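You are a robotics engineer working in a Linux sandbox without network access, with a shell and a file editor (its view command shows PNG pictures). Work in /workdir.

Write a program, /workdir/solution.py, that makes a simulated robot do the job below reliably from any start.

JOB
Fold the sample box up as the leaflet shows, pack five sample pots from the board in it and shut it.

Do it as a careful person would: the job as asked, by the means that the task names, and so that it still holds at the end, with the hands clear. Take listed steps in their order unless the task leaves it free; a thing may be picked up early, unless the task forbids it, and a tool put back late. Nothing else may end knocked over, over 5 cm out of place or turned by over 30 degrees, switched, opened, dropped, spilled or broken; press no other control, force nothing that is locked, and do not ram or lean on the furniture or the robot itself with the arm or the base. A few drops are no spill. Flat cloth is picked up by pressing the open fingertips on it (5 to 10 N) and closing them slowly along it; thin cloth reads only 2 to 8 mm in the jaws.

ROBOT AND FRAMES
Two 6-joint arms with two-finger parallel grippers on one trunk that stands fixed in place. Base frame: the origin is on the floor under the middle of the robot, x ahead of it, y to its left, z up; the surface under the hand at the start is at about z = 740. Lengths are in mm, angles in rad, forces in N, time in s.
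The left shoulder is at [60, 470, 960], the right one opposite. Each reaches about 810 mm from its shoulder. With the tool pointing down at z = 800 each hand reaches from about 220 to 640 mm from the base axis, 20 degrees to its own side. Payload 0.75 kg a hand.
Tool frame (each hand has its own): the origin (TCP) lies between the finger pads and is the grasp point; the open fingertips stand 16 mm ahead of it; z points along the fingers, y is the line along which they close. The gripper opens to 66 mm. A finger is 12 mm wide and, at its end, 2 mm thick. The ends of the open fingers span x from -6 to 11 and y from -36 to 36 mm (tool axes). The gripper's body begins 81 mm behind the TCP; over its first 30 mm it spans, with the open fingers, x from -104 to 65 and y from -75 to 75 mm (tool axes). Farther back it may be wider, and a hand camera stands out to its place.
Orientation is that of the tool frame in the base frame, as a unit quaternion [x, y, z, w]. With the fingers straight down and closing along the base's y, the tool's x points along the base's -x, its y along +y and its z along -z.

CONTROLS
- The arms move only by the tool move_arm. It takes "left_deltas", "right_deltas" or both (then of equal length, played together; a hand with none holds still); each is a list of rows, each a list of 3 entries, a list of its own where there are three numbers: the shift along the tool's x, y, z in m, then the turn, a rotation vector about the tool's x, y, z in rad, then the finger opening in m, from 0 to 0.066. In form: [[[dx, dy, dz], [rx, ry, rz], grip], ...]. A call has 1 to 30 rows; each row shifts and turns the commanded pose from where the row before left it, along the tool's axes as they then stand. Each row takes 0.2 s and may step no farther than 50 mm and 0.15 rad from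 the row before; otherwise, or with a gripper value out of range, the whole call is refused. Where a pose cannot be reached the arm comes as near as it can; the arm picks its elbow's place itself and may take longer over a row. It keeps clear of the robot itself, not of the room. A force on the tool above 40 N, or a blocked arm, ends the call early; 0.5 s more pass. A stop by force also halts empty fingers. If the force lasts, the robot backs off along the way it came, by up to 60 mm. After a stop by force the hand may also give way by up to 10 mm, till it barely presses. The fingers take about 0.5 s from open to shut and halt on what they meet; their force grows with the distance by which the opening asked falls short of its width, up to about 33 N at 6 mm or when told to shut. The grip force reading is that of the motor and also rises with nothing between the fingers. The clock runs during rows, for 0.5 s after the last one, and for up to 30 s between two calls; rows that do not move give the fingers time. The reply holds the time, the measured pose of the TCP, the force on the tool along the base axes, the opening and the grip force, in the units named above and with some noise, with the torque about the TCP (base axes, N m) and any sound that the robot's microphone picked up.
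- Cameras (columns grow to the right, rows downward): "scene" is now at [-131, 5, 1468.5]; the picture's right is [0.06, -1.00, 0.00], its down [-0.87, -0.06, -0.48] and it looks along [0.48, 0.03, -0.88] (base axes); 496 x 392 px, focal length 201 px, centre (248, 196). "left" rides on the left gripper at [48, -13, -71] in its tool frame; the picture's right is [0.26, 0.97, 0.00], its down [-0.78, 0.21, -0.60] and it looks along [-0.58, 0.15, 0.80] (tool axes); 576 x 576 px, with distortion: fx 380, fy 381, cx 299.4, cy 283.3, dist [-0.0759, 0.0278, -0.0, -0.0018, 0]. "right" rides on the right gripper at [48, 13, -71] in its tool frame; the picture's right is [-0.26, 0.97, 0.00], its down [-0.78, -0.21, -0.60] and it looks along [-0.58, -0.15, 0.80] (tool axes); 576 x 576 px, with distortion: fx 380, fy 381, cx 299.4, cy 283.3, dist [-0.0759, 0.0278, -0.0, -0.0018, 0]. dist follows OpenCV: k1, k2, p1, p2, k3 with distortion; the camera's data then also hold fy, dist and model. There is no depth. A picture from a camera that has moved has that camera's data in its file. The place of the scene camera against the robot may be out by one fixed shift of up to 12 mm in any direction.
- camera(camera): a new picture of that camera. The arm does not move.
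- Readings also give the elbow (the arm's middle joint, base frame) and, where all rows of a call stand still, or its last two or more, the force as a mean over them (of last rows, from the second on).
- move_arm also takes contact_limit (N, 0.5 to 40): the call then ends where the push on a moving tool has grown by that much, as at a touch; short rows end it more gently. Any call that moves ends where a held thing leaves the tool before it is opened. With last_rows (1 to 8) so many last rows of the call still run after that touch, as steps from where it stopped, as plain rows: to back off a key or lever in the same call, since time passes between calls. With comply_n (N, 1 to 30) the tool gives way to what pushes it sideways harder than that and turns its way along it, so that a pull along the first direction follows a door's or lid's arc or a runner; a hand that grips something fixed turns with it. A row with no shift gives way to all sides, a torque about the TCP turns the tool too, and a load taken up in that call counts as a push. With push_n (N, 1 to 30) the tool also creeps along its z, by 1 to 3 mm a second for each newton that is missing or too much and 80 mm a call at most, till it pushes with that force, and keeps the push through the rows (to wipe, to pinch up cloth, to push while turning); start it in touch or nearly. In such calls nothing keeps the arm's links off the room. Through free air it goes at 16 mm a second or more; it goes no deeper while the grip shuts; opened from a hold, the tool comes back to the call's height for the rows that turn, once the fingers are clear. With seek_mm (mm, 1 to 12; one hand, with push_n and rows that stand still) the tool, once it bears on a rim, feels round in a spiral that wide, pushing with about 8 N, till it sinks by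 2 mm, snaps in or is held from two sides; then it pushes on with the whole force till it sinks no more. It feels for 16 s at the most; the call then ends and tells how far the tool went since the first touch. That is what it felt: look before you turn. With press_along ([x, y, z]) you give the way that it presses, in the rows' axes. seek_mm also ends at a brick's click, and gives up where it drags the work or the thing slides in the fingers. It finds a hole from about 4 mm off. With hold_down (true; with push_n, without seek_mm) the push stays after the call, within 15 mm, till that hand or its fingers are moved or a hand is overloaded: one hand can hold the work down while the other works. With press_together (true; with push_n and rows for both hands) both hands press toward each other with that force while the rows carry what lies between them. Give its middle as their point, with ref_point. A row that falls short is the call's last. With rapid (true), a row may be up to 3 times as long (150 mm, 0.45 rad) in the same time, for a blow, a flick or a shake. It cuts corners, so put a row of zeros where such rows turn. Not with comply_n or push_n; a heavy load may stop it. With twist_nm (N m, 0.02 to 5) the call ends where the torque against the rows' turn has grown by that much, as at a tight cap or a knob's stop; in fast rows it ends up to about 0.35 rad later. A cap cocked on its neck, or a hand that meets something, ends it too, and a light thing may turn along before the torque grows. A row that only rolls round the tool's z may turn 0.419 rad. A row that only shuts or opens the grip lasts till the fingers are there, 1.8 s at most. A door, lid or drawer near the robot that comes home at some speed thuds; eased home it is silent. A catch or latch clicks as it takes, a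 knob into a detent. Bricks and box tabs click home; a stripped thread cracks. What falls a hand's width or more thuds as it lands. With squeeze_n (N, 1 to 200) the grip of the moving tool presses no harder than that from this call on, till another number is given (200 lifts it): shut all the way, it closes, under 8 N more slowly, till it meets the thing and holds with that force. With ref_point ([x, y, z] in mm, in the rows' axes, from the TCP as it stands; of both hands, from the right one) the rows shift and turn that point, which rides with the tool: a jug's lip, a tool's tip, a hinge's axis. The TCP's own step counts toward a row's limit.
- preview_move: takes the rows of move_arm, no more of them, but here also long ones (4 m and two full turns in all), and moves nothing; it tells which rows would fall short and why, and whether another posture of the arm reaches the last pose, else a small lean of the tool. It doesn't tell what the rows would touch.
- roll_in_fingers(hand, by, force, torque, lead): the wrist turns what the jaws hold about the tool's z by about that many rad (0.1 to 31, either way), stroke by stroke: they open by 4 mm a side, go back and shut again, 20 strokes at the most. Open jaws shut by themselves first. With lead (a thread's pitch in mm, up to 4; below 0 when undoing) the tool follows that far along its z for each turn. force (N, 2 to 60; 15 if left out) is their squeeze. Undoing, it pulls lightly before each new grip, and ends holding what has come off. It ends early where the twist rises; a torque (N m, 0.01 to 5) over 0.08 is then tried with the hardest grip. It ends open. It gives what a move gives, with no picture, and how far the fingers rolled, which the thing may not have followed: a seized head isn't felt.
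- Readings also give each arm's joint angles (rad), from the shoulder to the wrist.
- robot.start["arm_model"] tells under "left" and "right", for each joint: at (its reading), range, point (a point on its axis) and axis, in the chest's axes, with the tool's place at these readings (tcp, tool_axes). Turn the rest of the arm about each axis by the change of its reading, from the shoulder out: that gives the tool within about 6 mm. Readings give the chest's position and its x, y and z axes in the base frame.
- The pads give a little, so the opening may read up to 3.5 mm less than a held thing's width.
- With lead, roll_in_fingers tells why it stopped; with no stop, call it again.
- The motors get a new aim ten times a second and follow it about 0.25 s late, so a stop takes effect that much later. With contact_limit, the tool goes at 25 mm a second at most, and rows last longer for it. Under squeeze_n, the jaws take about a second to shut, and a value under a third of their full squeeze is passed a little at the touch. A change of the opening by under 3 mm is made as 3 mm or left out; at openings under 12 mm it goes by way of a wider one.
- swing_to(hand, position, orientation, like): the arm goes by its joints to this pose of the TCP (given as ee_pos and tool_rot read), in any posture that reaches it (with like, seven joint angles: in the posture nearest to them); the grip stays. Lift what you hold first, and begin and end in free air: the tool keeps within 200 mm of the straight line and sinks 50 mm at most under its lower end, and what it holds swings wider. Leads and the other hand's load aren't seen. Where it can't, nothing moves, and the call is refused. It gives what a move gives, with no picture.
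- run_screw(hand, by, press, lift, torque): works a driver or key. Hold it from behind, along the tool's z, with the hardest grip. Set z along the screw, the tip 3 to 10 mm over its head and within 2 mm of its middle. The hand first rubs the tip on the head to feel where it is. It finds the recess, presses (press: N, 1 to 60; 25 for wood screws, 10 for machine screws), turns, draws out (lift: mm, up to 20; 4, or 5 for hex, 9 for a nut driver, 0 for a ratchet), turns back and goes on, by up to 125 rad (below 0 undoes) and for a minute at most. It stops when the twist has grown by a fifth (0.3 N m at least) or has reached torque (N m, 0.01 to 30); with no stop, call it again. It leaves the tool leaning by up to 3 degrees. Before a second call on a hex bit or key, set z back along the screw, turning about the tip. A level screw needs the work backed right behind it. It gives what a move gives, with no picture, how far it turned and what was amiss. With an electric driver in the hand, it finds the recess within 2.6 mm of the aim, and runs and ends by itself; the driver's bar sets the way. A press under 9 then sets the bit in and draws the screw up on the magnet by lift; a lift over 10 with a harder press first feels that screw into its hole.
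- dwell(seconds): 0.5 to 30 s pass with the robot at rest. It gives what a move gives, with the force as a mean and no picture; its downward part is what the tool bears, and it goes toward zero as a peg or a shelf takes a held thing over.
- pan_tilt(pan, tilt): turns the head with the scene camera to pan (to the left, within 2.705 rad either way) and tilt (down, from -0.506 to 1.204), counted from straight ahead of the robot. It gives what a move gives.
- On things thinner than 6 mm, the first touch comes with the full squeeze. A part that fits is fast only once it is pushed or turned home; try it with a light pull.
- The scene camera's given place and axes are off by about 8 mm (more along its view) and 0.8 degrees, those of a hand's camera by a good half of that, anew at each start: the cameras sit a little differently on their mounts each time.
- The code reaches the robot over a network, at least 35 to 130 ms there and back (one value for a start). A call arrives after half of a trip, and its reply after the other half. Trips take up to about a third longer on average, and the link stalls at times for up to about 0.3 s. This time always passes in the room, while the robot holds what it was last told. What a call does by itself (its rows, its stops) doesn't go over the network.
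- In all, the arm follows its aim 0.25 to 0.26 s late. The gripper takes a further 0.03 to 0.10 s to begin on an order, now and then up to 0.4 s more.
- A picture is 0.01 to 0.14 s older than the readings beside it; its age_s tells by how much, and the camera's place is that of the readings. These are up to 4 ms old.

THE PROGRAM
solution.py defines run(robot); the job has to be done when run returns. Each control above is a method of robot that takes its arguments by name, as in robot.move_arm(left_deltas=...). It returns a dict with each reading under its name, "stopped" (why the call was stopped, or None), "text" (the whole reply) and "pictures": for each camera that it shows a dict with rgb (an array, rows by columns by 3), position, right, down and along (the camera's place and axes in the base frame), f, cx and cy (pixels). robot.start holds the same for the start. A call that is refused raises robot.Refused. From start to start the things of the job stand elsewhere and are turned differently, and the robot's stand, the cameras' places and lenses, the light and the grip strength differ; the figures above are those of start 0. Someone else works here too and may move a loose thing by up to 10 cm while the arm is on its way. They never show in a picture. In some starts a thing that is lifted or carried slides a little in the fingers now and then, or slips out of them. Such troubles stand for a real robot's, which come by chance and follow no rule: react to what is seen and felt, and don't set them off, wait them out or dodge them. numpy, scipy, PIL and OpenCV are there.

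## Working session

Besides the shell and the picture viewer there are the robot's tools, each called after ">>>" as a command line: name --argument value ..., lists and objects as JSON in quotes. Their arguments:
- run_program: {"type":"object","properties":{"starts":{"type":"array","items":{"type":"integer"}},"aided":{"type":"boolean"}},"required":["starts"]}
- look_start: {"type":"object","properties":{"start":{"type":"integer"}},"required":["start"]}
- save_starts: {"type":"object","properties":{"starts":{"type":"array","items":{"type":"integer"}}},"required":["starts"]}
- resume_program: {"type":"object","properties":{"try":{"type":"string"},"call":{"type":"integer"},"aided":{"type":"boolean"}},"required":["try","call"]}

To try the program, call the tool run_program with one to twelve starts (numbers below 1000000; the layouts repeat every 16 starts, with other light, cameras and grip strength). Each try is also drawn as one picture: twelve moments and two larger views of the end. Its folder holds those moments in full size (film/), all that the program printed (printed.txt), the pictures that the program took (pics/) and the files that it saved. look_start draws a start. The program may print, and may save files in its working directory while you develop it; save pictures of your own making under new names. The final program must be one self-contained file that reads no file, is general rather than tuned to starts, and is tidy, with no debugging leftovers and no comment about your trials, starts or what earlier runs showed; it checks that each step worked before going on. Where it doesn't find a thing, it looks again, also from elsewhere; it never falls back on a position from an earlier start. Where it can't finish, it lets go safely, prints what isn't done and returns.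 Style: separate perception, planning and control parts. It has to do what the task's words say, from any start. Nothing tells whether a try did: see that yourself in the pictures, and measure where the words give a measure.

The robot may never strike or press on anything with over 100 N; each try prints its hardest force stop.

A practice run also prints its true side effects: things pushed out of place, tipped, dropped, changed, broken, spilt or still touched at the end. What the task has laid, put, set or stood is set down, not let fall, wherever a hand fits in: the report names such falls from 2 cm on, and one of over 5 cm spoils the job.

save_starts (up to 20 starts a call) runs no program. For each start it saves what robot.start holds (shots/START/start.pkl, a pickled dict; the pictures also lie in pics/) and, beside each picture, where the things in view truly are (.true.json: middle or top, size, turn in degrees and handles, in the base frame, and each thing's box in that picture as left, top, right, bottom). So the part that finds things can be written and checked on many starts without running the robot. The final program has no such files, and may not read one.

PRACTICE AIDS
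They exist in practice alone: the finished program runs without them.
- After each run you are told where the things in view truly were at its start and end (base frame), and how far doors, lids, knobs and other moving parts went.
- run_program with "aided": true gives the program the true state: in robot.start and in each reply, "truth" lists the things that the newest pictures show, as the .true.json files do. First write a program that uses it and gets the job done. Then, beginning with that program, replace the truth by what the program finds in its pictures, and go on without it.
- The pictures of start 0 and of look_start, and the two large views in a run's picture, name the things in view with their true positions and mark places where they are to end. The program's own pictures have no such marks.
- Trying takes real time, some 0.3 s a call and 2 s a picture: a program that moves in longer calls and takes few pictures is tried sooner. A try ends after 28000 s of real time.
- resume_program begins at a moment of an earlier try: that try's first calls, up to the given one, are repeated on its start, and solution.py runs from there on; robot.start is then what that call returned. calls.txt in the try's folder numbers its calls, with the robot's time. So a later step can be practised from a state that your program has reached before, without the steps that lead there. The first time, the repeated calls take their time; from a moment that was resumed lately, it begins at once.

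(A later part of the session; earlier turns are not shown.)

```bash
cd /workdir && sed -n 520,732p src/c_plan.py
```

```text
                   'tuck': fork(lid_top(ramp(21, 11, 2), inmost + np.array([0, 0, 1, 2, 3]))),
                   'slip': fork(lid_top(np.linspace(11, 9, 6), np.linspace(inmost + 6, 128, 6))),
                   'press': pressed, 'leave': pressed.onward(20 * Z, 4) + pressed.shifted(20 * Z).onward(60 * Z, 20)}
        ways.append(Way(strokes, FRONT, ({'back wall': 90, 'lid': 65},), cost=abs(lean) / 5, leading=LID))
    return tuple(ways)


@functools.cache
def lid_ways(creased):
    """Ways for the hand behind: one finger sweeps back wall and lid over, and the other ends as a stop behind the wall.

    The wall has to stand before the wings come down on the ears. So the lid is bent from low down, and a lid that is
    creased already is not touched till the wall stands."""
    ways, walls, bent = [], ramp(40, 90, 5), (0, 33, 85)
    if creased:
        points, tilts = polyline([(0, 150, 38), (0, 100, 38), (0, 75.5, 42), (0, 75.5, 55), bent], 5), 42
        gaps = np.clip((82 - points[:, 1]) / cosd(tilts), 8, FULL_GAP)
    else:
        rising = np.r_[vectors(0, [235, 225, 210], [100, 102, 105]), PANELS['back wall'].frame.out(on_flap(170, walls))]
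        sliding, bending = ramp(rising[-1], (0, 75.5, 87), 14), ramp((0, 75.5, 87), bent, 5)
        points = np.r_[rising, sliding, bending]
        tilts = np.interp(range(len(points)), len(rising) - 1 + np.array([0, len(sliding)]), [20, 42])
        gaps = np.interp(range(len(points)), [0, len(rising) - 1], [20, FULL_GAP])
    behind = vectors(0, [79, 76, 74, 73.5], 40)
    _, across, up = (lid_top(28, 54) - behind).T
    for flip, lean in itertools.product((1, -1), LID_LEANS):
        sweep = Stroke.of_tip(points, hand_rot(90, tilts, lean, flip), gaps, -flip)
        stop = Stroke.of_tip(behind, hand_rot(90, np.degrees(np.arctan2(up, -across)), lean, flip),
                             np.hypot(across, up), flip)
        strokes = {'descend': sweep[[0] * 5].shifted(vectors(0, 0, np.linspace(100, 0, 5))), 'sweep': sweep + stop,
                   'leave': stop.onward(12 * Y, 4) + stop.shifted(12 * Y).onward(70 * Z, 18)}
        ways.append(Way(strokes, (), ({}, {'back wall': 90}, SHUT), cost=abs(lean) / 5, leading=LID,
                        partners=tuck_ways()))
    return tuple(ways)


SHUT = dict.fromkeys(LID, 90.0)
LID_OPEN = [{'back wall': wall, 'lid': lid, 'lid flap': 62.0}
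            for wall, lid in ((41.0, 2.0), (51.0, 24.0), (51.0, 48.0))]
BACK_PEAK, WING_PEAK, FLAP_PEAK, SOFT_LEVER, LID_LEANS = 94.0, 135.0, 116.0, 540.0, (0, -15, 15, -28, 28)
LID_REACH = PANELS['lid flap'].crease[1] - PANELS['back wall'].crease[1]
LYING, LIFTED, ENTRY_ASIDE = 10, (22, 23, 24), 8.0
LID_HOLDS = {('middle of base',): 0, FRONT[:3]: 14}
HOLD_SPOTS = {'rear of base': grid(np.arange(-48, 49, 12), [22, 35, 48], [CARD]),
              'middle of base': grid(np.arange(-60, 61, 15), [-22, -8, 6, 20], [CARD]),
              'wall top': grid([-80, -40, 0, 40, 80], [-70.5], [52.4])}
HOLD_LEANS, HOLD_ROLLS = (0, 15, 25, 30, 35, 40, 45), np.arange(-180, 180, 30)


def hold_spots(way):
    return np.concatenate([spots for name, spots in HOLD_SPOTS.items() if name in way.held_on])


def plan_hold(hand, world, way, others):
    """The best pose in which a hand can press the box on the table while the other hand takes its way, and its room."""
    spots = hold_spots(way)
    spot, lean, roll = grid(np.arange(len(spots)), HOLD_LEANS, HOLD_ROLLS).T
    spots = spots[spot.astype(int)]
    points = world.box.frame.out(spots)
    poses = Stroke.of_tip(points, leaning(hand, points, lean, roll))
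    joints = solve_arm(hand, poses.tcp, poses.rot)
    spare = np.minimum(joint_room(joints), AMPLE)
    cost = lean / 8 + np.linalg.norm(spots, axis=1) / 40 + np.abs(joints[:, 5])
    order, best, least = np.argsort(cost - spare), (None, -np.inf), -np.inf
    order = order[spare[order] >= 0]
    for left in np.split(order, np.arange(120, len(order), 120)):
        for stage in (*way.stages, None):
            left = left[(spare[left] >= 0) & (spare[left] - cost[left] > least)]
            if len(left):
                balls = Arm(hand, joints[left]).balls(0.0)
                room = (room_between(balls, others) if stage is None
                        else ball_room(balls, world.bent(stage), way.held_on))
                spare[left] = np.minimum(spare[left], room)
        for number in left[spare[left] >= 0]:
            if spare[number] - cost[number] > least:
                best, least = (poses[int(number)], spare[number]), spare[number] - cost[number] + 1
    return best


def rim_room(world, stages):
    """The mm that the moving panels have to spare from the other things while they pass through these stages."""
    rim = np.concatenate([world.box.bent(stage).rim(25, stage) for stage in stages])
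    rim = rim[rim[:, 2] > TABLE_Z + 2 * CARD]
    return min(solid.distance(rim).min() for solid in world.fixtures()) - BODY_MARGIN if len(rim) else np.inf


def bracing_room(hand, places):
    """What an arm is worth as a stop for the box at these places: it gives way most readily by turning at its base."""
    x, y = (SHOULDER[hand][:2] - places[..., :2]).T
    lever = x * cosd(places[..., 2]) + y * sind(places[..., 2])
    return np.maximum(AMPLE * (1 - (lever / SOFT_LEVER) ** 2), 1)


def partner_room(plan, world, others):
    """The mm that the hand with this plan has to spare, from the other arm as well."""
    if plan is None:
        return -np.inf
    path = plan.way.outline.placed(world.box.frame)
    balls = Arm(plan.hand, solve_arm(plan.hand, path.tcp, path.rot)).balls(path.gap)
    return min(plan.merit + plan.way.cost, room_between(balls, others).min() + HAND_MARGIN / 2,
               bracing_room(plan.hand, world.box.place))


def choose(ways, world, enough=np.inf, hands=HANDS):
    """The best plan that these ways offer where the box now is, or the first with enough room, or None."""
    ranked, box_room = [], rim_room(world, ways[0].stages)
    for way, hand in itertools.product(ways, hands) if box_room >= 0 else ():
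        path = way.outline.placed(world.box.frame)
        joints = solve_arm(hand, path.tcp, path.rot)
        off_table = TABLE.distance(path.tip[path.tip[:, 2] < TABLE_Z + 5])
        spare = min(joint_room(joints).min(), box_room, AMPLE, *-3 * off_table)
        if spare >= 0 and np.abs(np.diff(joints, axis=0)).max() < np.pi:
            ranked.append((spare - way.cost, spare, way, hand, joints))
    best, partners = None, {}
    for merit, spare, way, hand, joints in sorted(ranked, key=lambda entry: -entry[0]):
        if best and (best.merit >= merit or best.merit + best.way.cost >= enough):
            break
        balls, hold = Arm(hand, joints).balls(way.outline.gap), None
        spare = min(spare, *(ball_room(balls, world.bent(stage), way.touching, way.leading).min()
                             for stage in way.stages))
        if way.held_on and spare >= 0:
            hold, hold_room = plan_hold(OTHER[hand], world, way, balls)
            spare = min(spare, hold_room)
        if way.partners and spare >= 0:
            if hand not in partners:
                partners[hand] = choose(way.partners, world, enough, [OTHER[hand]])
            spare = min(spare, partner_room(partners[hand], world, Arm(hand, joints[-5]).balls(FULL_GAP)))
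        if spare >= 0 and (not best or spare - way.cost > best.merit):
            best = Plan(way, hand, spare - way.cost, hold, partners.get(hand))
    return best


# ======================================================================================================================
# Planning: where the box has to stand for a step, and how it gets there
# ======================================================================================================================

MAP_CORNER, MAP_CELL, MAP_SIZE, MAP_HEIGHTS = np.array([-150.0, -700.0]), 5.0, np.array([250, 350]), (2, 40, 130)
YAW_TO_MM, PASSING_ROOM, GOOD_ROOM, HOLDER_REACH, FAR_AWAY = 3.0, 14.0, 8.0, 680.0, (5000, 0, 0)
FLOOR_RANGE, BALANCE_POINT, FOOTING = ((280, 720), (-220, 600)), np.array([0, 70, 2]), 20.0
REACH_RADII, REACH_YAWS = np.arange(100, 900, 20.0), np.arange(-180, 181, 7.5)


def thinned(points, spacing):
    """One low and one high point, at most, of each square of this size."""
    points = vectors(*points[:, :2].T, np.take(MAP_HEIGHTS, points[:, 2] > 20))
    return points[np.unique(np.round(points / spacing), axis=0, return_index=True)[1]]


def laid_out(points, places):
    """For each of many places of the box, the x and y on the table of these points of it."""
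    return points[:, :2] @ np.swapaxes(turn(2, places[:, 2])[:, :2, :2], 1, 2) + places[:, None, :2]


def place_gaps(places, place):
    """How far each of the places is from one place, with turns counted as mm."""
    return np.hypot(np.linalg.norm(places[:, :2] - place[:2], axis=1), YAW_TO_MM * wrap(places[:, 2] - place[2]))


class Floor:
    """Where on the table the box has room and can be held, and the shortest ways to there.

    It keeps to places that it can leave again once both side walls stand."""

    def __init__(self, world):
        cells = MAP_CORNER + MAP_CELL * grid(*map(np.arange, MAP_SIZE))
        layers = [np.min([solid.distance(vectors(*cells.T, TABLE_Z + height)) for solid in world.fixtures()], axis=0)
                  for height in MAP_HEIGHTS]
        self.map = np.array([layer - MAP_CELL * distance_transform_edt(layer < 0)
                             for layer in np.reshape(layers, (-1, *MAP_SIZE))])
        here, may_turn = world.box.place, bool(grip_ways(world.box)[0][0].touching)
        self.step = 15.0 if may_turn else 6.0
        axes = [now + self.step * np.arange(min(0, np.ceil((low - now) / self.step)),
                                            max(0, (high - now) // self.step) + 1)
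                for now, (low, high) in zip(here, FLOOR_RANGE)]
        axes.append(here[2] + np.arange(0, 360 if may_turn else 1, self.step / YAW_TO_MM))
        self.places, self.shape = grid(*axes), list(map(len, axes))
        self.start = int(np.argmin(np.linalg.norm(self.places - here, axis=1)))
        rim = world.box.frame.into(world.box.rim(20))
        walls = world.box.frame.into(world.box.bent(ROLLED).rim(20, SIDES if may_turn else ()))
        walls = walls[walls[:, 1] < PANELS['back wall'].crease[1]]
        room, overhang = self.survey(thinned(np.r_[rim, walls], 14), self.places)
        self.room = np.minimum(room, -self.survey(BALANCE_POINT[None], self.places)[1] - FOOTING)
        self.grip = np.max([self.grip_room(ways) for ways in grip_ways(world.box)], axis=0)
        self.toll = (1 + np.maximum(PASSING_ROOM - self.room, 0) / 2 + np.maximum(30 - self.room, 0) / 30
                     + np.maximum(overhang, 0) / 100 + np.maximum(GOOD_ROOM - self.grip, 0))
        self.explore()

    def grip_room(self, ways):
        """For each place, a guess at the room for a hand that holds the box in one of these ways."""
        body = ways[0].outline.tip[-1] * (1, 1, 0) + vectors(*grid((-60, 0, 60), (-45, 45)).T, MAP_HEIGHTS[2])
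        return np.minimum(reach_at(ways, self.places), self.survey(body, self.places)[0] - 20)

    def work_room(self, box, way, places):
        """For each place, a guess at the room that the raised panels and the hand leave in a step."""
        rim = box.frame.into(np.concatenate([box.bent(stage).rim(25, stage) for stage in way.stages]))
        wrists = way.outline.tcp - 90 * way.outline.rot[..., 2]
        return np.minimum(self.survey(thinned(rim[rim[:, 2] > 20], 20), places)[0] - BODY_MARGIN,
                          self.survey(thinned(wrists, 30), places)[0] - 35)

    def survey(self, rim, places):
        """For each place, the mm from points of the box to the other things, and how far they overhang the table."""
        rooms, overhangs, layers = [], [], np.searchsorted(MAP_HEIGHTS, rim[:, 2])
        for some in np.array_split(places, len(places) // 4000 + 1):
            points = laid_out(rim, some)
            cells = np.clip(np.round((points - MAP_CORNER) / MAP_CELL).astype(int), 0, MAP_SIZE - 1)
            rooms.append(self.map[layers, cells[..., 0], cells[..., 1]].min(-1, initial=99))
            overhangs.append((np.abs(points - TABLE.frame.origin[:2]) - TABLE.half[:2]).max((1, 2), initial=-99))
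        return np.concatenate(rooms), np.concatenate(overhangs)

    def explore(self):
        """Finds the ways. Where the box has too little room now, it may go only where it gets more."""
        leeway = place_gaps(self.places, self.places[self.start]) / 25 - 3
        free = np.all([room >= np.minimum(room[self.start] + leeway, 2) for room in (self.room, self.grip)], axis=0)
```

```bash
cd /workdir && sed -n 1,360p src/e_job.py
```

```text
# ======================================================================================================================
# The job: looking after the world
# ======================================================================================================================

WELL_SEEN, SEEN, FEW_EDGES, MOVED = 0.6, 0.45, 60, 15.0


class Astray(Trouble):
    """A thing is not where it was; nothing has been touched."""


class NoPot(Astray):
    """There is no pot where one was seen."""


class Bench:
    """Keeps the picture of the world up to date, and moves the hands about in it."""

    def __init__(self, robot):
        self.rig, self.world, self.false_alarm = Rig(robot), None, False

    def travel(self, hand, joints, grip, laden=False):
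        rig = self.rig
        route = plan_travel(hand, rig.joints(hand), joints, max(grip, rig.gap(hand)), self.world,
                            rig.balls(OTHER[hand]), laden)
        if not rig.follow_joints(hand, route, grip, carrying=laden):
            raise Trouble(f'the {hand} arm was stopped on its way: {rig.reading["stopped"]}')

    def park(self, hand):
        if np.abs(self.rig.joints(hand) - park_joints(hand))[:3].max() > 0.1:
            self.travel(hand, park_joints(hand), self.rig.servo[hand].grip)

    def reach(self, hand, stroke, laden=False):
        """Travels to where a stroke begins."""
        joints = solve_arm(hand, stroke.tcp[0] - self.rig.calibration[hand].shift, stroke.rot[0])
        self.travel(hand, joints, stroke.grip[0], laden)
        self.rig.regain_step(hand)

    def withdraw(self, hand):
        """Wherever a hand is at work, it opens a little and draws back along its fingers."""
        rig = self.rig
        now, gap = rig.pose(hand), rig.gap(hand)
        if now.tip[0, 2] < TABLE_Z + 180 and now.rot[0, 2, 2] < 0:
            gaps = np.minimum(gap + np.array([3, 6, 10, 14, 18]), FULL_GAP)
            opened = replace(now[[0] * 5], gap=gaps, grip=gaps).shifted(vectors(0, 0, [0, 1, 2, 3, 4]))
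            away = opened + opened.onward(80 * unit(Z - now.rot[0, :, 2]), 12)
            rig.follow(hand, away[:max(1, np.argmin(np.r_[rig.within_reach(hand, away), False]))])
        rig.regain_step(hand)

    def view(self, hand, points, distance, taken=()):
        rig = self.rig
        joints = plan_view(hand, rig.calibration[hand].seat, points, distance, self.world, rig.balls(OTHER[hand]),
                           rig.joints(hand), taken)
        if joints is None:
            raise Trouble(f'the {hand} camera cannot be brought over the place')
        self.travel(hand, joints, FULL_GAP)
        return rig.picture(hand)

    def survey(self):
        """Finds all things, and calibrates arms and cameras on the flat blank, which must lie still meanwhile."""
        rig = self.rig
        for hand in HANDS:
            rig.regain_step(hand)
            rig.follow_joints(hand, park_joints(hand)[None], FULL_GAP)
        for pan in (None, None, 0.25, -0.2, 0.0):
            if pan is not None:
                rig.call('pan_tilt', pan=pan, tilt=1.05)
            rig.forget_calibration()
            scene = rig.picture('scene')
            blank = find_blank(scene)
            self.world = blank and find_world(scene, blank.box)
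            if self.world and self.calibrate_on(blank, scene):
                scene = rig.picture('scene')
                box, share = fit_box(scene, blank.box, ())
                self.note('survey', share, apart(box, blank.box))
                self.world = find_world(scene, blank.box)
                if self.world and share > SEEN and apart(box, blank.box) < 5:
                    return
        raise Trouble('the blank and the board are not to be found')

    def calibrate_on(self, blank, scene):
        views = [scene]
        for hand in HANDS:
            taken = []
            for distance in (330, 260, 260, 300):
                view = self.view(hand, blank.box.rim(50), distance, taken)
                if not taken:
                    find_mount(view)
                taken.append(view)
                if match_view(view, blank, self.world.fixtures()) > WELL_SEEN:
                    views.append(view)
                    calibrate(views, blank)
            self.park(hand)
            self.note('views', len(views))
            if sum(view.camera == hand for view in views) < 3:
                return False
        return True

    def sight(self, view, box, reach=0, sweep=0, in_doubt=(), held=()):
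        screens = [*self.world.screens(), *held]
        return find_box(view, box, screens, reach, sweep, in_doubt) if reach else fit_box(view, box, screens)

    def look(self, in_doubt=(), guesses=({},)):
        """Finds the box anew, and the angles of the panels in doubt, or else which guess at its angles is the best.

        Gives the last view and the box as seen in it."""
        def seek(view, reach, sweep):
            found = [self.sight(view, self.world.box.bent(angles), reach, sweep, in_doubt) for angles in guesses]
            return *max(found, key=lambda entry: entry[1]), np.array([share for _, share in found])

        hand = min(HANDS, key=lambda hand: np.linalg.norm(SHOULDER[hand] - self.world.box.frame.origin))
        taken, sights, votes = [], [], 0
        self.park(OTHER[hand])
        while len(sights) < (3 if in_doubt or len(guesses) > 1 else 1):
            missed = len(taken) - len(sights)
            if missed > 3:
                raise Trouble('the box is not to be seen as it should be')
            if missed % 2 and not sights:
                self.park(hand)
                box, share, _ = seek(self.rig.picture('scene'), 130 * (missed + 1) / 2, 60 * missed)
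                self.world = self.world.at(box.place) if share > SEEN else self.world
            taken.append(self.view(hand, self.world.box.rim(50), 350, taken))
            box, share, shares = seek(taken[-1], 54, 24)
            if share > WELL_SEEN - 0.04 * missed:
                sights.append((taken[-1], box))
                self.world, votes = self.world.at(box.place), votes + shares
        angles = find_angles(sights, self.world.screens(), in_doubt)
        self.world = self.world.bent({**guesses[np.argmax(votes)], **angles})
        return sights[-1]

    def pots_in_box(self, view):
        frame = self.world.box.frame
        feet = find_pots(view, frame.origin[:2], (100, 100), CARD)
        return [frame.into(foot)[:2] for foot in feet if self.world.in_box(foot)]

    def loose_pots(self, view, middle, reach):
        """The pots outside the box that the view shows near a place, but for those that the box itself would hide."""
        feet = [self.world.foot(x, y) for x, y, _ in find_pots(view, middle, reach, CARD * 2, 0.5)
                if self.world.may_stand(x, y)]
        eye, panels = view.frame().origin, self.world.box.solids().values()
        return [foot for foot in feet if not any(panel.hides(eye, foot + POT_HEIGHT * Z) for panel in panels)]

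    def watch_board(self):
        """Finds the loose pots and their board anew, if the scene shows that they have moved."""
        for hand in HANDS:
            self.park(hand)
        scene, known = self.rig.picture('scene'), self.world.pots
        pots = self.loose_pots(scene, *SEARCHED)[:len(known)]
        if known and len(pots) == len(known) and cdist(pots, known).min(1).max() > MOVED / 2:
            self.world.board = refind_board(scene, self.world.board)
            self.world.pots = [self.world.foot(x, y) for x, y, _ in pots]
            self.note('BOARD', self.world.board, cdist(pots, known).min(1))

    def take_stock(self, false_pots=()):
        """Finds the pots anew: in the box, then in the scene, then with the hands' cameras from all over the table."""
        def add(view, middle, reach):
            for foot in self.loose_pots(view, middle, reach):
                new = all(np.linalg.norm(foot - other) > POT_RADIUS for other in [*self.world.pots, *false_pots])
                if new and len(self.world.pots) + len(self.world.packed) < POT_COUNT:
                    self.world.pots.append(foot)

        packed = self.pots_in_box(self.look()[0])
        self.world = replace(self.world, pots=[], packed=packed)
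        for hand in HANDS:
            self.park(hand)
        scene = self.rig.picture('scene')
        self.world.board = refind_board(scene, self.world.board)
        add(scene, *SEARCHED)
        for x, y in [self.world.board[:2], self.world.box.place[:2], *grid((330, 560), (-200, 50, 300, 520))]:
            if len(self.world.pots) + len(self.world.packed) >= POT_COUNT:
                break
            hand = 'left' if y > 0 else 'right'
            self.park(OTHER[hand])
            add(self.view(hand, vectors(*(grid((-90, 90), (-90, 90)) + (x, y)).T, TABLE_Z), 350), (x, y), (190, 190))
        self.note('stock', len(self.world.pots), len(self.world.packed))


# ======================================================================================================================
# The job: the steps
# ======================================================================================================================

SETTING_TIME, LID_BLOCKED, HARD_PUSH, HELD_UP = 6.0, 7.5, 18.0, 8.0
ONE_CARD, DOUBLE_WALL, JAMMED, POT_HELD = (1.0, 6.0), (6.5, 17.0), 22.0, (32.0, 46.0)


class Hands(Bench):
    """Does single steps as they were planned, and feels whether they work."""

    def placed(self, plan):
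        frame = self.world.box.frame @ plan.way.frame
        return {name: stroke.placed(frame) for name, stroke in plan.way.strokes.items()}

    def confirm(self, hand, held=()):
        """From where the hand is, and past what it holds, sees that the box is still there, and just where."""
        view = self.rig.picture(hand)
        if len(Sighting(view, BoxShape(self.world.box), [*self.world.screens(), *held]).visible()) < FEW_EDGES:
            return
        box, share = self.sight(view, self.world.box, held=held)
        if share < WELL_SEEN:
            sought = self.sight(view, self.world.box, 40, 16, held=held)
            box, share = max((box, share), sought, key=lambda found: found[1])
        excused, self.false_alarm = self.false_alarm, False
        if share >= SEEN and apart(box, self.world.box) < 2 * MOVED:
            self.world = self.world.at(box.place)
        elif not excused:
            raise Astray('the box is not where it was')

    def begin(self, plan, first='descend'):
        """Brings the hands to their work, and gives the strokes for where the box is then seen to be."""
        rig, other = self.rig, OTHER[plan.hand]
        self.park(other)
        self.reach(plan.hand, self.placed(plan)[first])
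        if plan.hold:
            self.reach(other, plan.hold.shifted(70 * Z))
        self.confirm(plan.hand)
        if plan.hold:
            rig.move(other, plan.hold.shifted(70 * Z).onward(-58 * Z, 20))
            rig.press(other, plan.hold, 20)
        return self.placed(plan)

    def let_go(self, plan):
        if plan.hold:
            self.rig.move(OTHER[plan.hand], plan.hold + plan.hold.onward(70 * Z, 15))
            self.park(OTHER[plan.hand])

    def expect(self, hand, least, most, complaint):
        self.note(complaint[:14], self.rig.gap(hand))
        if not least <= self.rig.gap(hand) <= most:
            raise Trouble(complaint)

    def level(self, plan, strokes):
        """Seats one fingertip after the other; gives the strokes, turned by as much as the hand was out of level."""
        rig, hand = self.rig, plan.hand
        axis, levelled, bias = (self.world.box.frame @ plan.way.frame).rot[:, 1], strokes, 0.0
        rig.move(hand, strokes['descend'])
        for _ in range(3):
            rig.press(hand, levelled['outer seat'], SEAT_PUSH)
            before, bias = bias, -rig.touch(hand, levelled['inner seat']) / SEAT_LEVER
            self.note('seat', np.degrees(bias))
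            levelled = {name: stroke.turned(from_rotvec(bias * axis)) for name, stroke in strokes.items()}
            if abs(np.degrees(bias - before)) < SEAT_ROCK / 2:
                return levelled
        raise Trouble('the fingers do not come to stand level')

    def pump(self, plan, pinch, rock, ease):
        """Rocks from where the fingers have come to stand; tells whether they still had the edge at the end."""
        rig, hand, crease = self.rig, plan.hand, self.world.box.frame @ plan.way.frame
        rig.move(hand, pinch, squeeze_n=8)
        gap, inward = rig.gap(hand), crease.rot[:, 0]
        wider = np.clip(gap - pinch.gap[-1], -8, 8)
        slid = inward * ((rig.locate(hand, pinch.widened(wider)) - pinch.tip[-1]) @ inward)
        rig.move(hand, rock.widened(wider).shifted(slid).pushing(rock.force + firming(hand, crease)), squeeze_n=10)
        rig.wait(1.5)
        held = rig.gap(hand) > gap - 4.8
        self.note('rock', wider, rig.gap(hand) - gap, crease.into(SHOULDER[hand])[0].round(), rig.force(hand)[2])
        rig.move(hand, ease.widened(wider).shifted(slid))
        return held

    def prise(self, plan, strokes, angle):
        """Lifts a flap off the table, from the angle that it has. A lift is done again if the edge seems to slip."""
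        lifts = sum(name.startswith('pinch') for name in strokes)
        for number in range(np.searchsorted([*FLAP_LIFTS[1:], FLAP_LIFTS[-1] + 14], angle + 3), lifts):
            for _ in range(1 if number else 3):
                if self.pump(plan, *(strokes[f'{name} {number}'] for name in ('pinch', 'rock', 'ease'))):
                    break

    def fold_side(self, plan, step):
        rig, hand = self.rig, plan.hand
        strokes = self.level(plan, self.begin(plan))
        self.prise(plan, strokes, self.world.box.angles[step.panels[0]])
        rig.move(hand, strokes['fork'])
        rig.move(hand, strokes['shut'], squeeze_n=25)
        self.expect(hand, *ONE_CARD, 'the flap is not between the fingers')
        rig.move(hand, strokes['fold'])
        rig.wait(SETTING_TIME)
        self.expect(hand, *ONE_CARD, 'the flap has left the fingers')
        rig.move(hand, strokes['return'])
        rig.move(hand, strokes['part'])
        rig.press(hand, strokes['anchor'], 18)
        rig.move(hand, strokes['crease'], squeeze_n=25)
        rig.wait(SETTING_TIME)
        self.note('peak')
        rig.move(hand, strokes['leave'])

    def fold_ear(self, plan, step):
        rig, hand = self.rig, plan.hand
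        strokes = self.begin(plan)
        angle = self.world.box.angles[step.panels[0]]
        first = int(np.searchsorted([end - 25 for _, _, end, _ in EAR_SWEEPS[:-1]], angle))
        for sweep in range(first, len(EAR_SWEEPS)):
            if sweep == first:
                rig.move(hand, strokes[f'anchor {sweep}'][[0] * 3].shifted(vectors(0, 0, [75, 45, 15])))
            rig.press(hand, strokes[f'anchor {sweep}'], 16)
            rig.move(hand, strokes[f'sweep {sweep}'], squeeze_n=20)
            rig.wait(SETTING_TIME / (len(EAR_SWEEPS) - sweep))
            self.expect(hand, ONE_CARD[0], JAMMED, 'the ear has not come along')
            back, excess = strokes[f'return {sweep}'], np.clip(rig.force(hand)[2] - HARD_PUSH, 0, 10)
            self.note('excess', rig.force(hand)[2])
            rig.move(hand, back.pushing(back.force + excess * Z))

    def fold_wall(self, plan, step):
        rig, hand = self.rig, plan.hand
        strokes = self.begin(plan)
        rig.move(hand, strokes['descend'] + strokes['hold'], squeeze_n=25)
        self.expect(hand, *ONE_CARD, 'the wall is not between the fingers')
        rig.move(hand, strokes['leave'])

    def fold_front(self, plan, step):
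        """Goes on from where the three panels of the front wall stand."""
        rig, hand = self.rig, plan.hand
        wall, top, inner = (self.world.box.angles[name] for name in FRONT[:3])
        flat = wall < 25 and top == 0
        strokes = self.begin(plan, 'descend' if flat else 'enter')
        if flat:
            strokes = self.level(plan, strokes)
            self.prise(plan, strokes, inner)
            rig.move(hand, strokes['stand'])
            rig.wait(SETTING_TIME / 2)
            self.note('stood')
        rig.move(hand, strokes['sink' if flat else 'enter'])
        if top == 0:
            rig.move(hand, strokes['clamp'], squeeze_n=200)
            self.expect(hand, *ONE_CARD, 'the inner wall is not between the fingers')
            rig.move(hand, strokes['twist'])
            rig.wait(SETTING_TIME)
            self.expect(hand, ONE_CARD[0], DOUBLE_WALL[0], 'the inner wall has left the fingers')
            self.world = self.world.bent({'wall top': rest_angle(90)})
            rig.move(hand, strokes['part'])
        self.roll_over(hand, strokes)
        self.let_go(plan)

    def roll_over(self, hand, strokes):
        """Takes the inner wall down over the ears, and works it lower till its tabs click."""
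        rig, clicks = self.rig, self.rig.clicks
        rig.move(hand, strokes['rear'] + strokes['roll'], squeeze_n=200)
        self.note('rolled')
        rig.move(hand, strokes['squeeze'])
        self.expect(hand, *DOUBLE_WALL, 'the inner wall has not come down')
        self.world = self.world.bent({'wall top': 80.0})
        for shears in range(1, 7):
            rig.move(hand, strokes['shear'])
            self.note('sheared', rig.gap(hand))
            rig.move(hand, strokes['regrip'])
            if shears > 2 and rig.clicks > clicks:
                break
        rig.move(hand, strokes['leave'])
        if rig.clicks == clicks:
            raise Trouble('the tabs have not clicked')

    def fold_back(self, plan, step):
        rig, hand = self.rig, plan.hand
        strokes = self.begin(plan)
        if 'lift' in strokes:
            levelled = self.level(plan, strokes)
            self.prise(plan, levelled, self.world.box.angles['lid flap'])
            self.note('prised')
            rig.move(hand, levelled['lift'])
            self.note('lifted')
```

```bash
cd /workdir && sed -n 360,680p src/e_job.py
```

```text
            self.note('lifted')
        else:
            rig.move(hand, strokes['descend'])
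        self.bend(hand, strokes)
        self.let_go(plan)

    def fold_wing(self, plan, step):
        rig, hand = self.rig, plan.hand
        strokes = self.begin(plan)
        rig.move(hand, strokes['descend'])
        if 'around' in strokes:
            self.bend(hand, strokes)
            rig.move(hand, strokes['around'])
        self.note('around')
        rig.move(hand, strokes['push'])
        self.note('pushed')
        rig.move(hand, strokes['squeeze'], squeeze_n=25)
        rig.wait(SETTING_TIME)
        self.expect(hand, *DOUBLE_WALL, 'the wing has not come down on the lid')
        rig.move(hand, strokes['away'])
        self.note('away')
        self.let_go(plan)

    def fold_flap(self, plan, step):
        strokes = self.begin(plan)
        self.rig.move(plan.hand, strokes['descend'])
        self.note('entered')
        self.bend(plan.hand, strokes)

    def bend(self, hand, strokes):
        rig = self.rig
        rig.move(hand, strokes['hold'], squeeze_n=25)
        self.expect(hand, *ONE_CARD, 'the flap is not between the fingers')
        rig.move(hand, strokes['rise'])
        rig.wait(SETTING_TIME)
        self.expect(hand, *ONE_CARD, 'the flap has left the fingers')
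        rig.move(hand, strokes['sink'])
        self.note('sunk')
        rig.move(hand, strokes['leave'])
        self.note('left')

    def fold_lid(self, plan, step):
        rig, back, front = self.rig, plan.hand, plan.partner.hand
        tucking = self.begin(plan.partner)
        self.reach(back, self.placed(plan)['descend'])
        self.confirm(back)
        sweeping = self.placed(plan)
        rig.move(front, tucking['descend'])
        rig.move(back, sweeping['descend'] + sweeping['sweep'])
        self.note('swept')
        rig.move(front, tucking['around'] + tucking['take'])
        self.tuck(front, tucking)
        rig.wait(SETTING_TIME)
        rig.move(front, tucking['leave'])
        rig.move(back, sweeping['leave'])
        rig.wait(SETTING_TIME)

    def tuck(self, hand, strokes):
        """Pushes the flap in and the lid down. A flap that is felt to land on the wall is pushed farther in."""
        rig, inward = self.rig, self.world.box.frame.rot[:, 1]
        for farther in (0, 5, 8):
            rig.move(hand, (strokes['push'] + strokes['tuck']).shifted(farther * inward))
            self.note('tuck', rig.force(hand) @ self.world.box.frame.rot)
            if rig.force(hand)[2] < LID_BLOCKED:
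                rig.move(hand, strokes['slip'] + strokes['press'])
                self.note('press', rig.force(hand) @ self.world.box.frame.rot)
                if rig.force(hand)[2] < 1.5 * LID_BLOCKED:
                    return
            rig.move(hand, strokes['slip'][-1] + strokes['take'][[-1] * 4])
        raise Trouble('the flap does not go in behind the front wall')

    def slide(self, plan, places):
        """Takes hold of the box and moves it through these places."""
        rig, hand = self.rig, plan.hand
        strokes = self.begin(plan)
        home = self.world.box.frame.inverse()
        rig.move(hand, strokes['descend'])
        if plan.way.touching:
            rig.move(hand, strokes['hold'], squeeze_n=25)
            self.expect(hand, *ONE_CARD, 'the wall is not between the fingers')
            held = strokes['hold'][-1].shifted(2 * Z)
        else:
            rig.press(hand, strokes['hold'], 12)
            held = strokes['hold']
        path = [held.placed(on_table(place) @ home) for place in places[1:]]
        path = sum(path[1:], path[0])
        if not plan.way.touching:
            path = path.pushing(6 * unit(np.diff(path.tip, axis=0, prepend=held.tip)) - 12 * Z)
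        self.world = self.world.at(places[len(places) // 2])
        rig.move(hand, path)
        self.world = self.world.at(places[-1])
        rig.move(hand, self.placed(plan)['leave'])

    def spot_pot(self, hand, foot):
        """Where the pot truly stands that is expected at this foot, or None."""
        seen = find_pots(self.rig.picture(hand), foot[:2], (24, 24), foot[2] - TABLE_Z)
        return seen[0] if seen else None

    def lower(self, hand, pose, height, **options):
        """Comes straight down to a pose from this height, slowly at the end; tells whether the hand got there."""
        way = pose.shifted(height * Z).onward((10 - height) * Z, 18) + pose.shifted(10 * Z).onward(-10 * Z, 3.5)
        arrived = self.rig.follow(hand, way, **options)
        self.note('lowered', self.rig.locate(hand, pose) - pose.tip[-1], self.rig.force(hand)[2])
        return arrived and self.rig.locate(hand, pose)[2] < pose.tip[-1, 2] + HELD_UP

    def pick(self, plan):
        """Looks for the pot from above and again from close by, and takes it; gives the place where it stood."""
        rig, hand = self.rig, plan.hand
        self.park(OTHER[hand])
        self.reach(hand, plan.pick.shifted(plan.start + HOVER * Z))
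        foot = self.spot_pot(hand, plan.start)
        if foot is None:
            raise NoPot('a pot is not where it was')
        self.note('pot', foot - plan.start)
        pick = plan.pick.shifted(foot)
        rig.move(hand, pick.shifted(HOVER * Z).onward((NEAR - HOVER) * Z, 20))
        again = self.spot_pot(hand, foot)
        self.note('again', *([] if again is None else [again - foot]))
        if again is None or np.linalg.norm(again - foot) > MOVED / 2:
            raise Astray('a pot has moved')
        if not self.lower(hand, pick, NEAR):
            raise Trouble('the fingers have come down on something')
        self.world = self.world.without(plan.start)
        rig.move(hand, pick.shut()[[0] * 5], squeeze_n=15)
        self.expect(hand, *POT_HELD, 'the pot is not between the fingers')
        return foot

    def release(self, hand, pose):
        self.rig.move(hand, pose[[0] * 3] + pose.onward(HOVER * Z, 20))

    def put_back(self, hand, home):
        self.rig.wait(1)
        if self.rig.gap(hand) > POT_HELD[0]:
            self.reach(hand, home.shut().shifted(HOVER * Z), laden=True)
            self.lower(hand, home.shut().shifted(-2 * Z), HOVER, carrying=True)
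            self.release(hand, home)

    def carry(self, plan):
        """A pot that cannot be taken to its goal is put back."""
        rig, hand, box, held = self.rig, plan.hand, self.world.box, plan.place.shut()
        home, goal = plan.pick.shifted(self.pick(plan)), plan.goal
        try:
            rig.move(hand, home.shut().onward(HOVER * Z, 16), carrying=True)
            self.reach(hand, held.shifted(goal + HOVER * Z), laden=True)
            if self.world.in_box(goal):
                self.confirm(hand, [pot_solid(goal + HOVER * Z, 4)])
                goal = self.world.box.frame.out(box.frame.into(goal))
            self.expect(hand, *POT_HELD, 'the pot has slipped')
            if not self.lower(hand, held.shifted(goal - 2 * Z), HOVER, carrying=True):
                rig.move(hand, held.shifted(goal + HOVER * Z))
                raise Trouble('the pot has come down on something')
        except Trouble:
            self.put_back(hand, home)
            raise
        self.release(hand, plan.place.shifted(goal))
        foot = self.spot_pot(hand, goal)
        if foot is None:
            raise Trouble('the pot does not stand where it was put')
        self.note('stands', foot - goal)
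        if self.world.in_box(foot):
            self.world.packed.append(self.world.box.frame.into(foot)[:2])
        else:
            self.world.pots.append(foot)


# ======================================================================================================================
# The job: order, checks and second tries
# ======================================================================================================================

MOST_TROUBLES = 25


class Job(Hands):
    def __init__(self, robot):
        super().__init__(robot)
        self.done, self.spent, self.snags, self.troubles = set(), [], [], 0

    def work(self):
        self.survey()
        self.fold(FOLDING, PACKING + CLOSING)
        self.pack()
        self.fold(CLOSING)

    def left_undone(self):
        return [step.name for step in sum(FOLDING + PACKING + CLOSING, []) if step.name not in self.done]

    def agenda(self, groups):
        left = [[step for step in group if step.name not in self.done] for group in groups]
        return [group for group in left if group]

    def fold(self, groups, later=()):
        """Works through groups of steps; those of one group may come in any order.

        A lid that seems shut after some trouble is pressed home once more."""
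        while self.agenda(groups):
            plan = step = None
            try:
                plan, step = self.next_step(self.agenda([*groups, *later]))
                before = self.world.box
                self.mark_before(plan, step)
                getattr(self, 'fold_' + step.kind)(plan, step)
                self.check(step)
            except Trouble as trouble:
                if plan is None or isinstance(trouble, Astray):
                    self.recover(trouble)
                    continue
                self.spent.append(plan.way)
                self.recover(trouble, step.doubts(), step.guesses())
                if not step.holds(self.world.box) or (step.kind == 'lid' and not step.holds(before)):
                    continue
            self.done.add(step.name)
            self.mark(step.name)

    def check(self, step):
        """Sees that the panels have stayed where the step has taken them. A lid that is shut hides the pots."""
        before, self.world = self.world.box, self.world.bent(step.result)
        view, seen = self.look()
        if step.kind in ('back', 'flap'):
            angles = find_angles([(view, seen)], self.world.screens(), step.doubts())
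            seen, self.world = seen.bent(angles), self.world.bent(angles)
        if step.kind == 'lid':
            seen = seen.bent({'lid': 0.0} if len(self.pots_in_box(view)) > 1
                             else find_angles([(view, seen)], (), {'lid': 112}))
        self.note('seen', *[seen.angles[name] for name in step.panels])
        if not step.holds(seen) or apart(seen, before) > 2 * MOVED:
            raise Trouble(f'the {step.name} may not have stayed')

    def pack(self):
        """Packs the pots, where the lid is to be shut if the box can be taken there, and counts them."""
        false_pots, placed = [], False
        while 'pots' not in self.done:
            plan = None
            try:
                self.take_stock(false_pots)
                if len(self.world.packed) >= POT_COUNT:
                    self.done.add('pots')
                elif not placed:
                    placed = True
                    self.move_box(PACKING + CLOSING)
                self.mark('before pots')
                while len(self.world.packed) < POT_COUNT:
                    plan = plan_packing(self.world)
                    if plan is None:
                        false_pots, placed = [], False
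                        raise Trouble('no pot is in sight and in reach')
                    self.carry(plan)
            except Trouble as trouble:
                if isinstance(trouble, NoPot):
                    false_pots = false_pots[-1:] + [plan.start]
                self.recover(trouble)
        self.mark('pots')

    def recover(self, trouble, in_doubt=(), guesses=({},)):
        """Takes the hands away and finds the box anew; gives up when there has been too much trouble."""
        while True:
            self.note('TROUBLE', str(trouble))
            self.troubles += 1
            if self.troubles > MOST_TROUBLES:
                raise trouble
            try:
                for hand in HANDS:
                    self.withdraw(hand)
                before = self.world.box
                self.look(in_doubt, guesses)
                self.false_alarm = isinstance(trouble, Astray) and apart(before, self.world.box) < MOVED / 2
                self.note('found', *[self.world.box.angles[name] for name in [*in_doubt, *guesses[0]]])
                return
            except Trouble as more:
                trouble = more

    def fresh_plan(self, ways):
        """A way that has failed is taken again only if no other will do."""
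        fresh = [way for way in ways if way not in self.spent]
        return choose(fresh or ways, self.world, AMPLE - 5) or choose(ways, self.world)

    def next_step(self, agenda):
        """A plan for one of the steps that are due, after moving the box if that makes room for it."""
        for least in (GOOD_ROOM, -np.inf):
            plans = [(self.fresh_plan(step.ways(self.world.box)), step) for step in agenda[0]]
            plans = [(plan, step) for plan, step in plans if plan and plan.merit >= least]
            if plans:
                return max(plans, key=lambda entry: entry[0].merit)
            self.move_box(agenda)
        raise Trouble(f'the {agenda[0][0].name} cannot be reached')

    def move_box(self, agenda):
        self.watch_board()
        path = plan_station(self.world, agenda, self.snags)
        self.note('station', *([] if path is None else [path[-1]]))
        while path is not None and len(path) > 1:
            plan, part = plan_slide(self.world, path, self.spent)
            if not plan:
                return
            self.spent.append(plan.way)
            self.slide(plan, part)
            self.spent.pop()
            self.look()
            if apart(self.world.box, self.world.box.at(part[-1])) > 3 * MOVED:
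                self.snags.append(part[np.argmin(place_gaps(part, self.world.box.place)):][:4][-1])
                raise Trouble('the box has not followed the hand')
            path = path[len(part) - 1:]

    def stand_clear(self):
        for move, hand in itertools.product((self.withdraw, self.park), HANDS) if self.world else ():
            with contextlib.suppress(Trouble):
                move(hand)


def run(robot):
    job = Job(robot)
    try:
        job.work()
    except Trouble as trouble:
        print(f'Giving up: {trouble}. Not done: {", ".join(job.left_undone())}.')
    finally:
        job.stand_clear()
```

```bash
cd /workdir && cp tmp/final_v20_validated.py solution.py && mkdir -p tmp/src_n && cp src/* tmp/src_n/ && diff tmp/src_v20/c_plan.py src/c_plan.py | grep -v '^>' | head -220; diff tmp/src_v20/e_job.py src/e_job.py | grep -v '^>' | head -100
```

```text
230,232c230
< PUMP, OVERCLOSE, SWING, EAR_PEAK, LIGHT_PUSH = 43.0, 11.0, 128.0, 147.0, -10 * Z
< FLAP_PEAKS = {'left side': 158.0, 'right side': 158.0, 'left lid wing': 172.0,
<               'right lid wing': 172.0, 'lid flap': 116.0}
---
243,246c241,243
< def flap_ways(name):
<     """Ways to fold a flap while its parent lies flat."""
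<     panel, peak, ways = PANELS[name], FLAP_PEAKS[name], []
<     angles, swing = ramp(70, peak, 8), min(peak, SWING)
---
251,258c248,251
<                    'fold': swinging(radius, 60, swing, flip, lean),
<                    'return': swinging(radius, swing, rest_angle(swing), flip, lean)}
<         if peak > swing:
<             strokes.update(creasing(on_flap(radius, rest_angle(swing)), 46, points, flip, lean))
<         else:
<             opened = strokes['return'][[-1] * 3].opened(34)
<             strokes['leave'] = opened + opened.onward(-60 * opened.rot[0, :, 2], 20)
<         ways.append(Way(strokes, (name,), ({name: 60}, {name: swing}), (), abs(along) / 8 + lean ** 2 / 45,
---
410,412c403,466
< def on_lid(wall, lid):
<     """The frame that takes points of the flat lid to where they are at these angles of back wall and lid."""
<     return PANELS['back wall'].folded(wall) @ PANELS['lid'].folded(lid)
---
416,433c470,494
< def back_ways(wall, lid):
<     """Ways to raise the back wall from these angles by a wing of the lid, which swivels between the fingertips.
< 
<     The base tips up less readily when it is held down on its floor than on the top of the front wall."""
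<     ways, walls = [], np.r_[wall, ramp(wall, max(BACK_PEAK - lid, wall + 8), 4)]
<     stages = [{'back wall': min(angle, 90), 'lid': lid + max(angle - 90, 0)} for angle in walls]
<     holds, lean_ranges = {('middle of base',): 0, FRONT[:3]: 14}, ((0, 38), (20, 44), (-20, 38))
<     for (held_on, cost), side, flip, leans in itertools.product(holds.items(), (1, -1), (1, -1), lean_ranges):
<         pivots = np.array([on_lid(*stage.values()).out([side * PANELS['lid'].outline[0, 0], 210, 30])
<                            for stage in stages])
<         rise = Stroke.of_pads(pivots, hand_rot(180, 0, np.interp(walls + lid, [0, BACK_PEAK], leans), flip))
<         sink = rise[::-1][:int((walls > walls[-1] / 2).sum())]
<         opened = sink[[-1] * 3].opened(34)
<         strokes = {'descend': rise[[0] * 4].opened(40).shifted(np.outer([-70, -45, -20, 0], rise.rot[0, :, 2])),
<                    'hold': rise[[0] * 4], 'rise': rise[1:], 'sink': sink,
<                    'leave': opened + opened.onward(-60 * opened.rot[0, :, 2], 20)}
<         ways.append(Way(strokes, (), (stages[0], stages[len(stages) // 2], stages[-1]), held_on,
<                         cost + abs(leans[0]) / 10, leading=LID))
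---
498c559,562
< BACK_PEAK, SOFT_LEVER, LID_LEANS = 96.0, 540.0, (0, -15, 15, -28, 28)
---
821c885
<         for_panel = {'flap': flap_ways, 'ear': ear_ways, 'wall': wall_ways}
---
825c889,892
<             return back_ways(*(4 * round(box.angles[name] / 4) for name in self.panels))
---
832c899
<         return {name: min(self.result[name] + 45, 112) for name in self.panels if self.kind != 'lid'}
---
842,843c909,910
< def flap_step(name, angle):
<     return Step(name, 'flap', (name,), {name: angle}, {name: angle - 15})
---
846c913,914
< FOLDING = [[flap_step(name, 86.0) for name in SIDES],
---
851,852c919,921
<            [flap_step('left lid wing', 100.0), flap_step('right lid wing', 100.0), flap_step('lid flap', 66.0)],
<            [Step('back wall', 'back', ('back wall', 'lid'), {'back wall': 41.0, 'lid': 2.0}, {'back wall': 30})]]
---
269c269
<     def fold_flap(self, plan, step):
---
280,285c280,284
<         if 'crease' in strokes:
<             rig.move(hand, strokes['part'])
<             rig.press(hand, strokes['anchor'], 18)
<             rig.move(hand, strokes['crease'], squeeze_n=25)
<             rig.wait(SETTING_TIME)
<             self.note('peak')
---
356,358c355,376
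<         rig.move(hand, strokes['descend'] + strokes['hold'], squeeze_n=12)
<         self.expect(hand, *ONE_CARD, 'the wing is not between the fingers')
<         rig.move(hand, strokes['rise'])
---
360,361c378,380
<         self.expect(hand, *ONE_CARD, 'the wing has left the fingers')
<         rig.move(hand, strokes['sink'] + strokes['leave'])
---
363a383,400
540c577
<         if step.kind == 'back':
---
```

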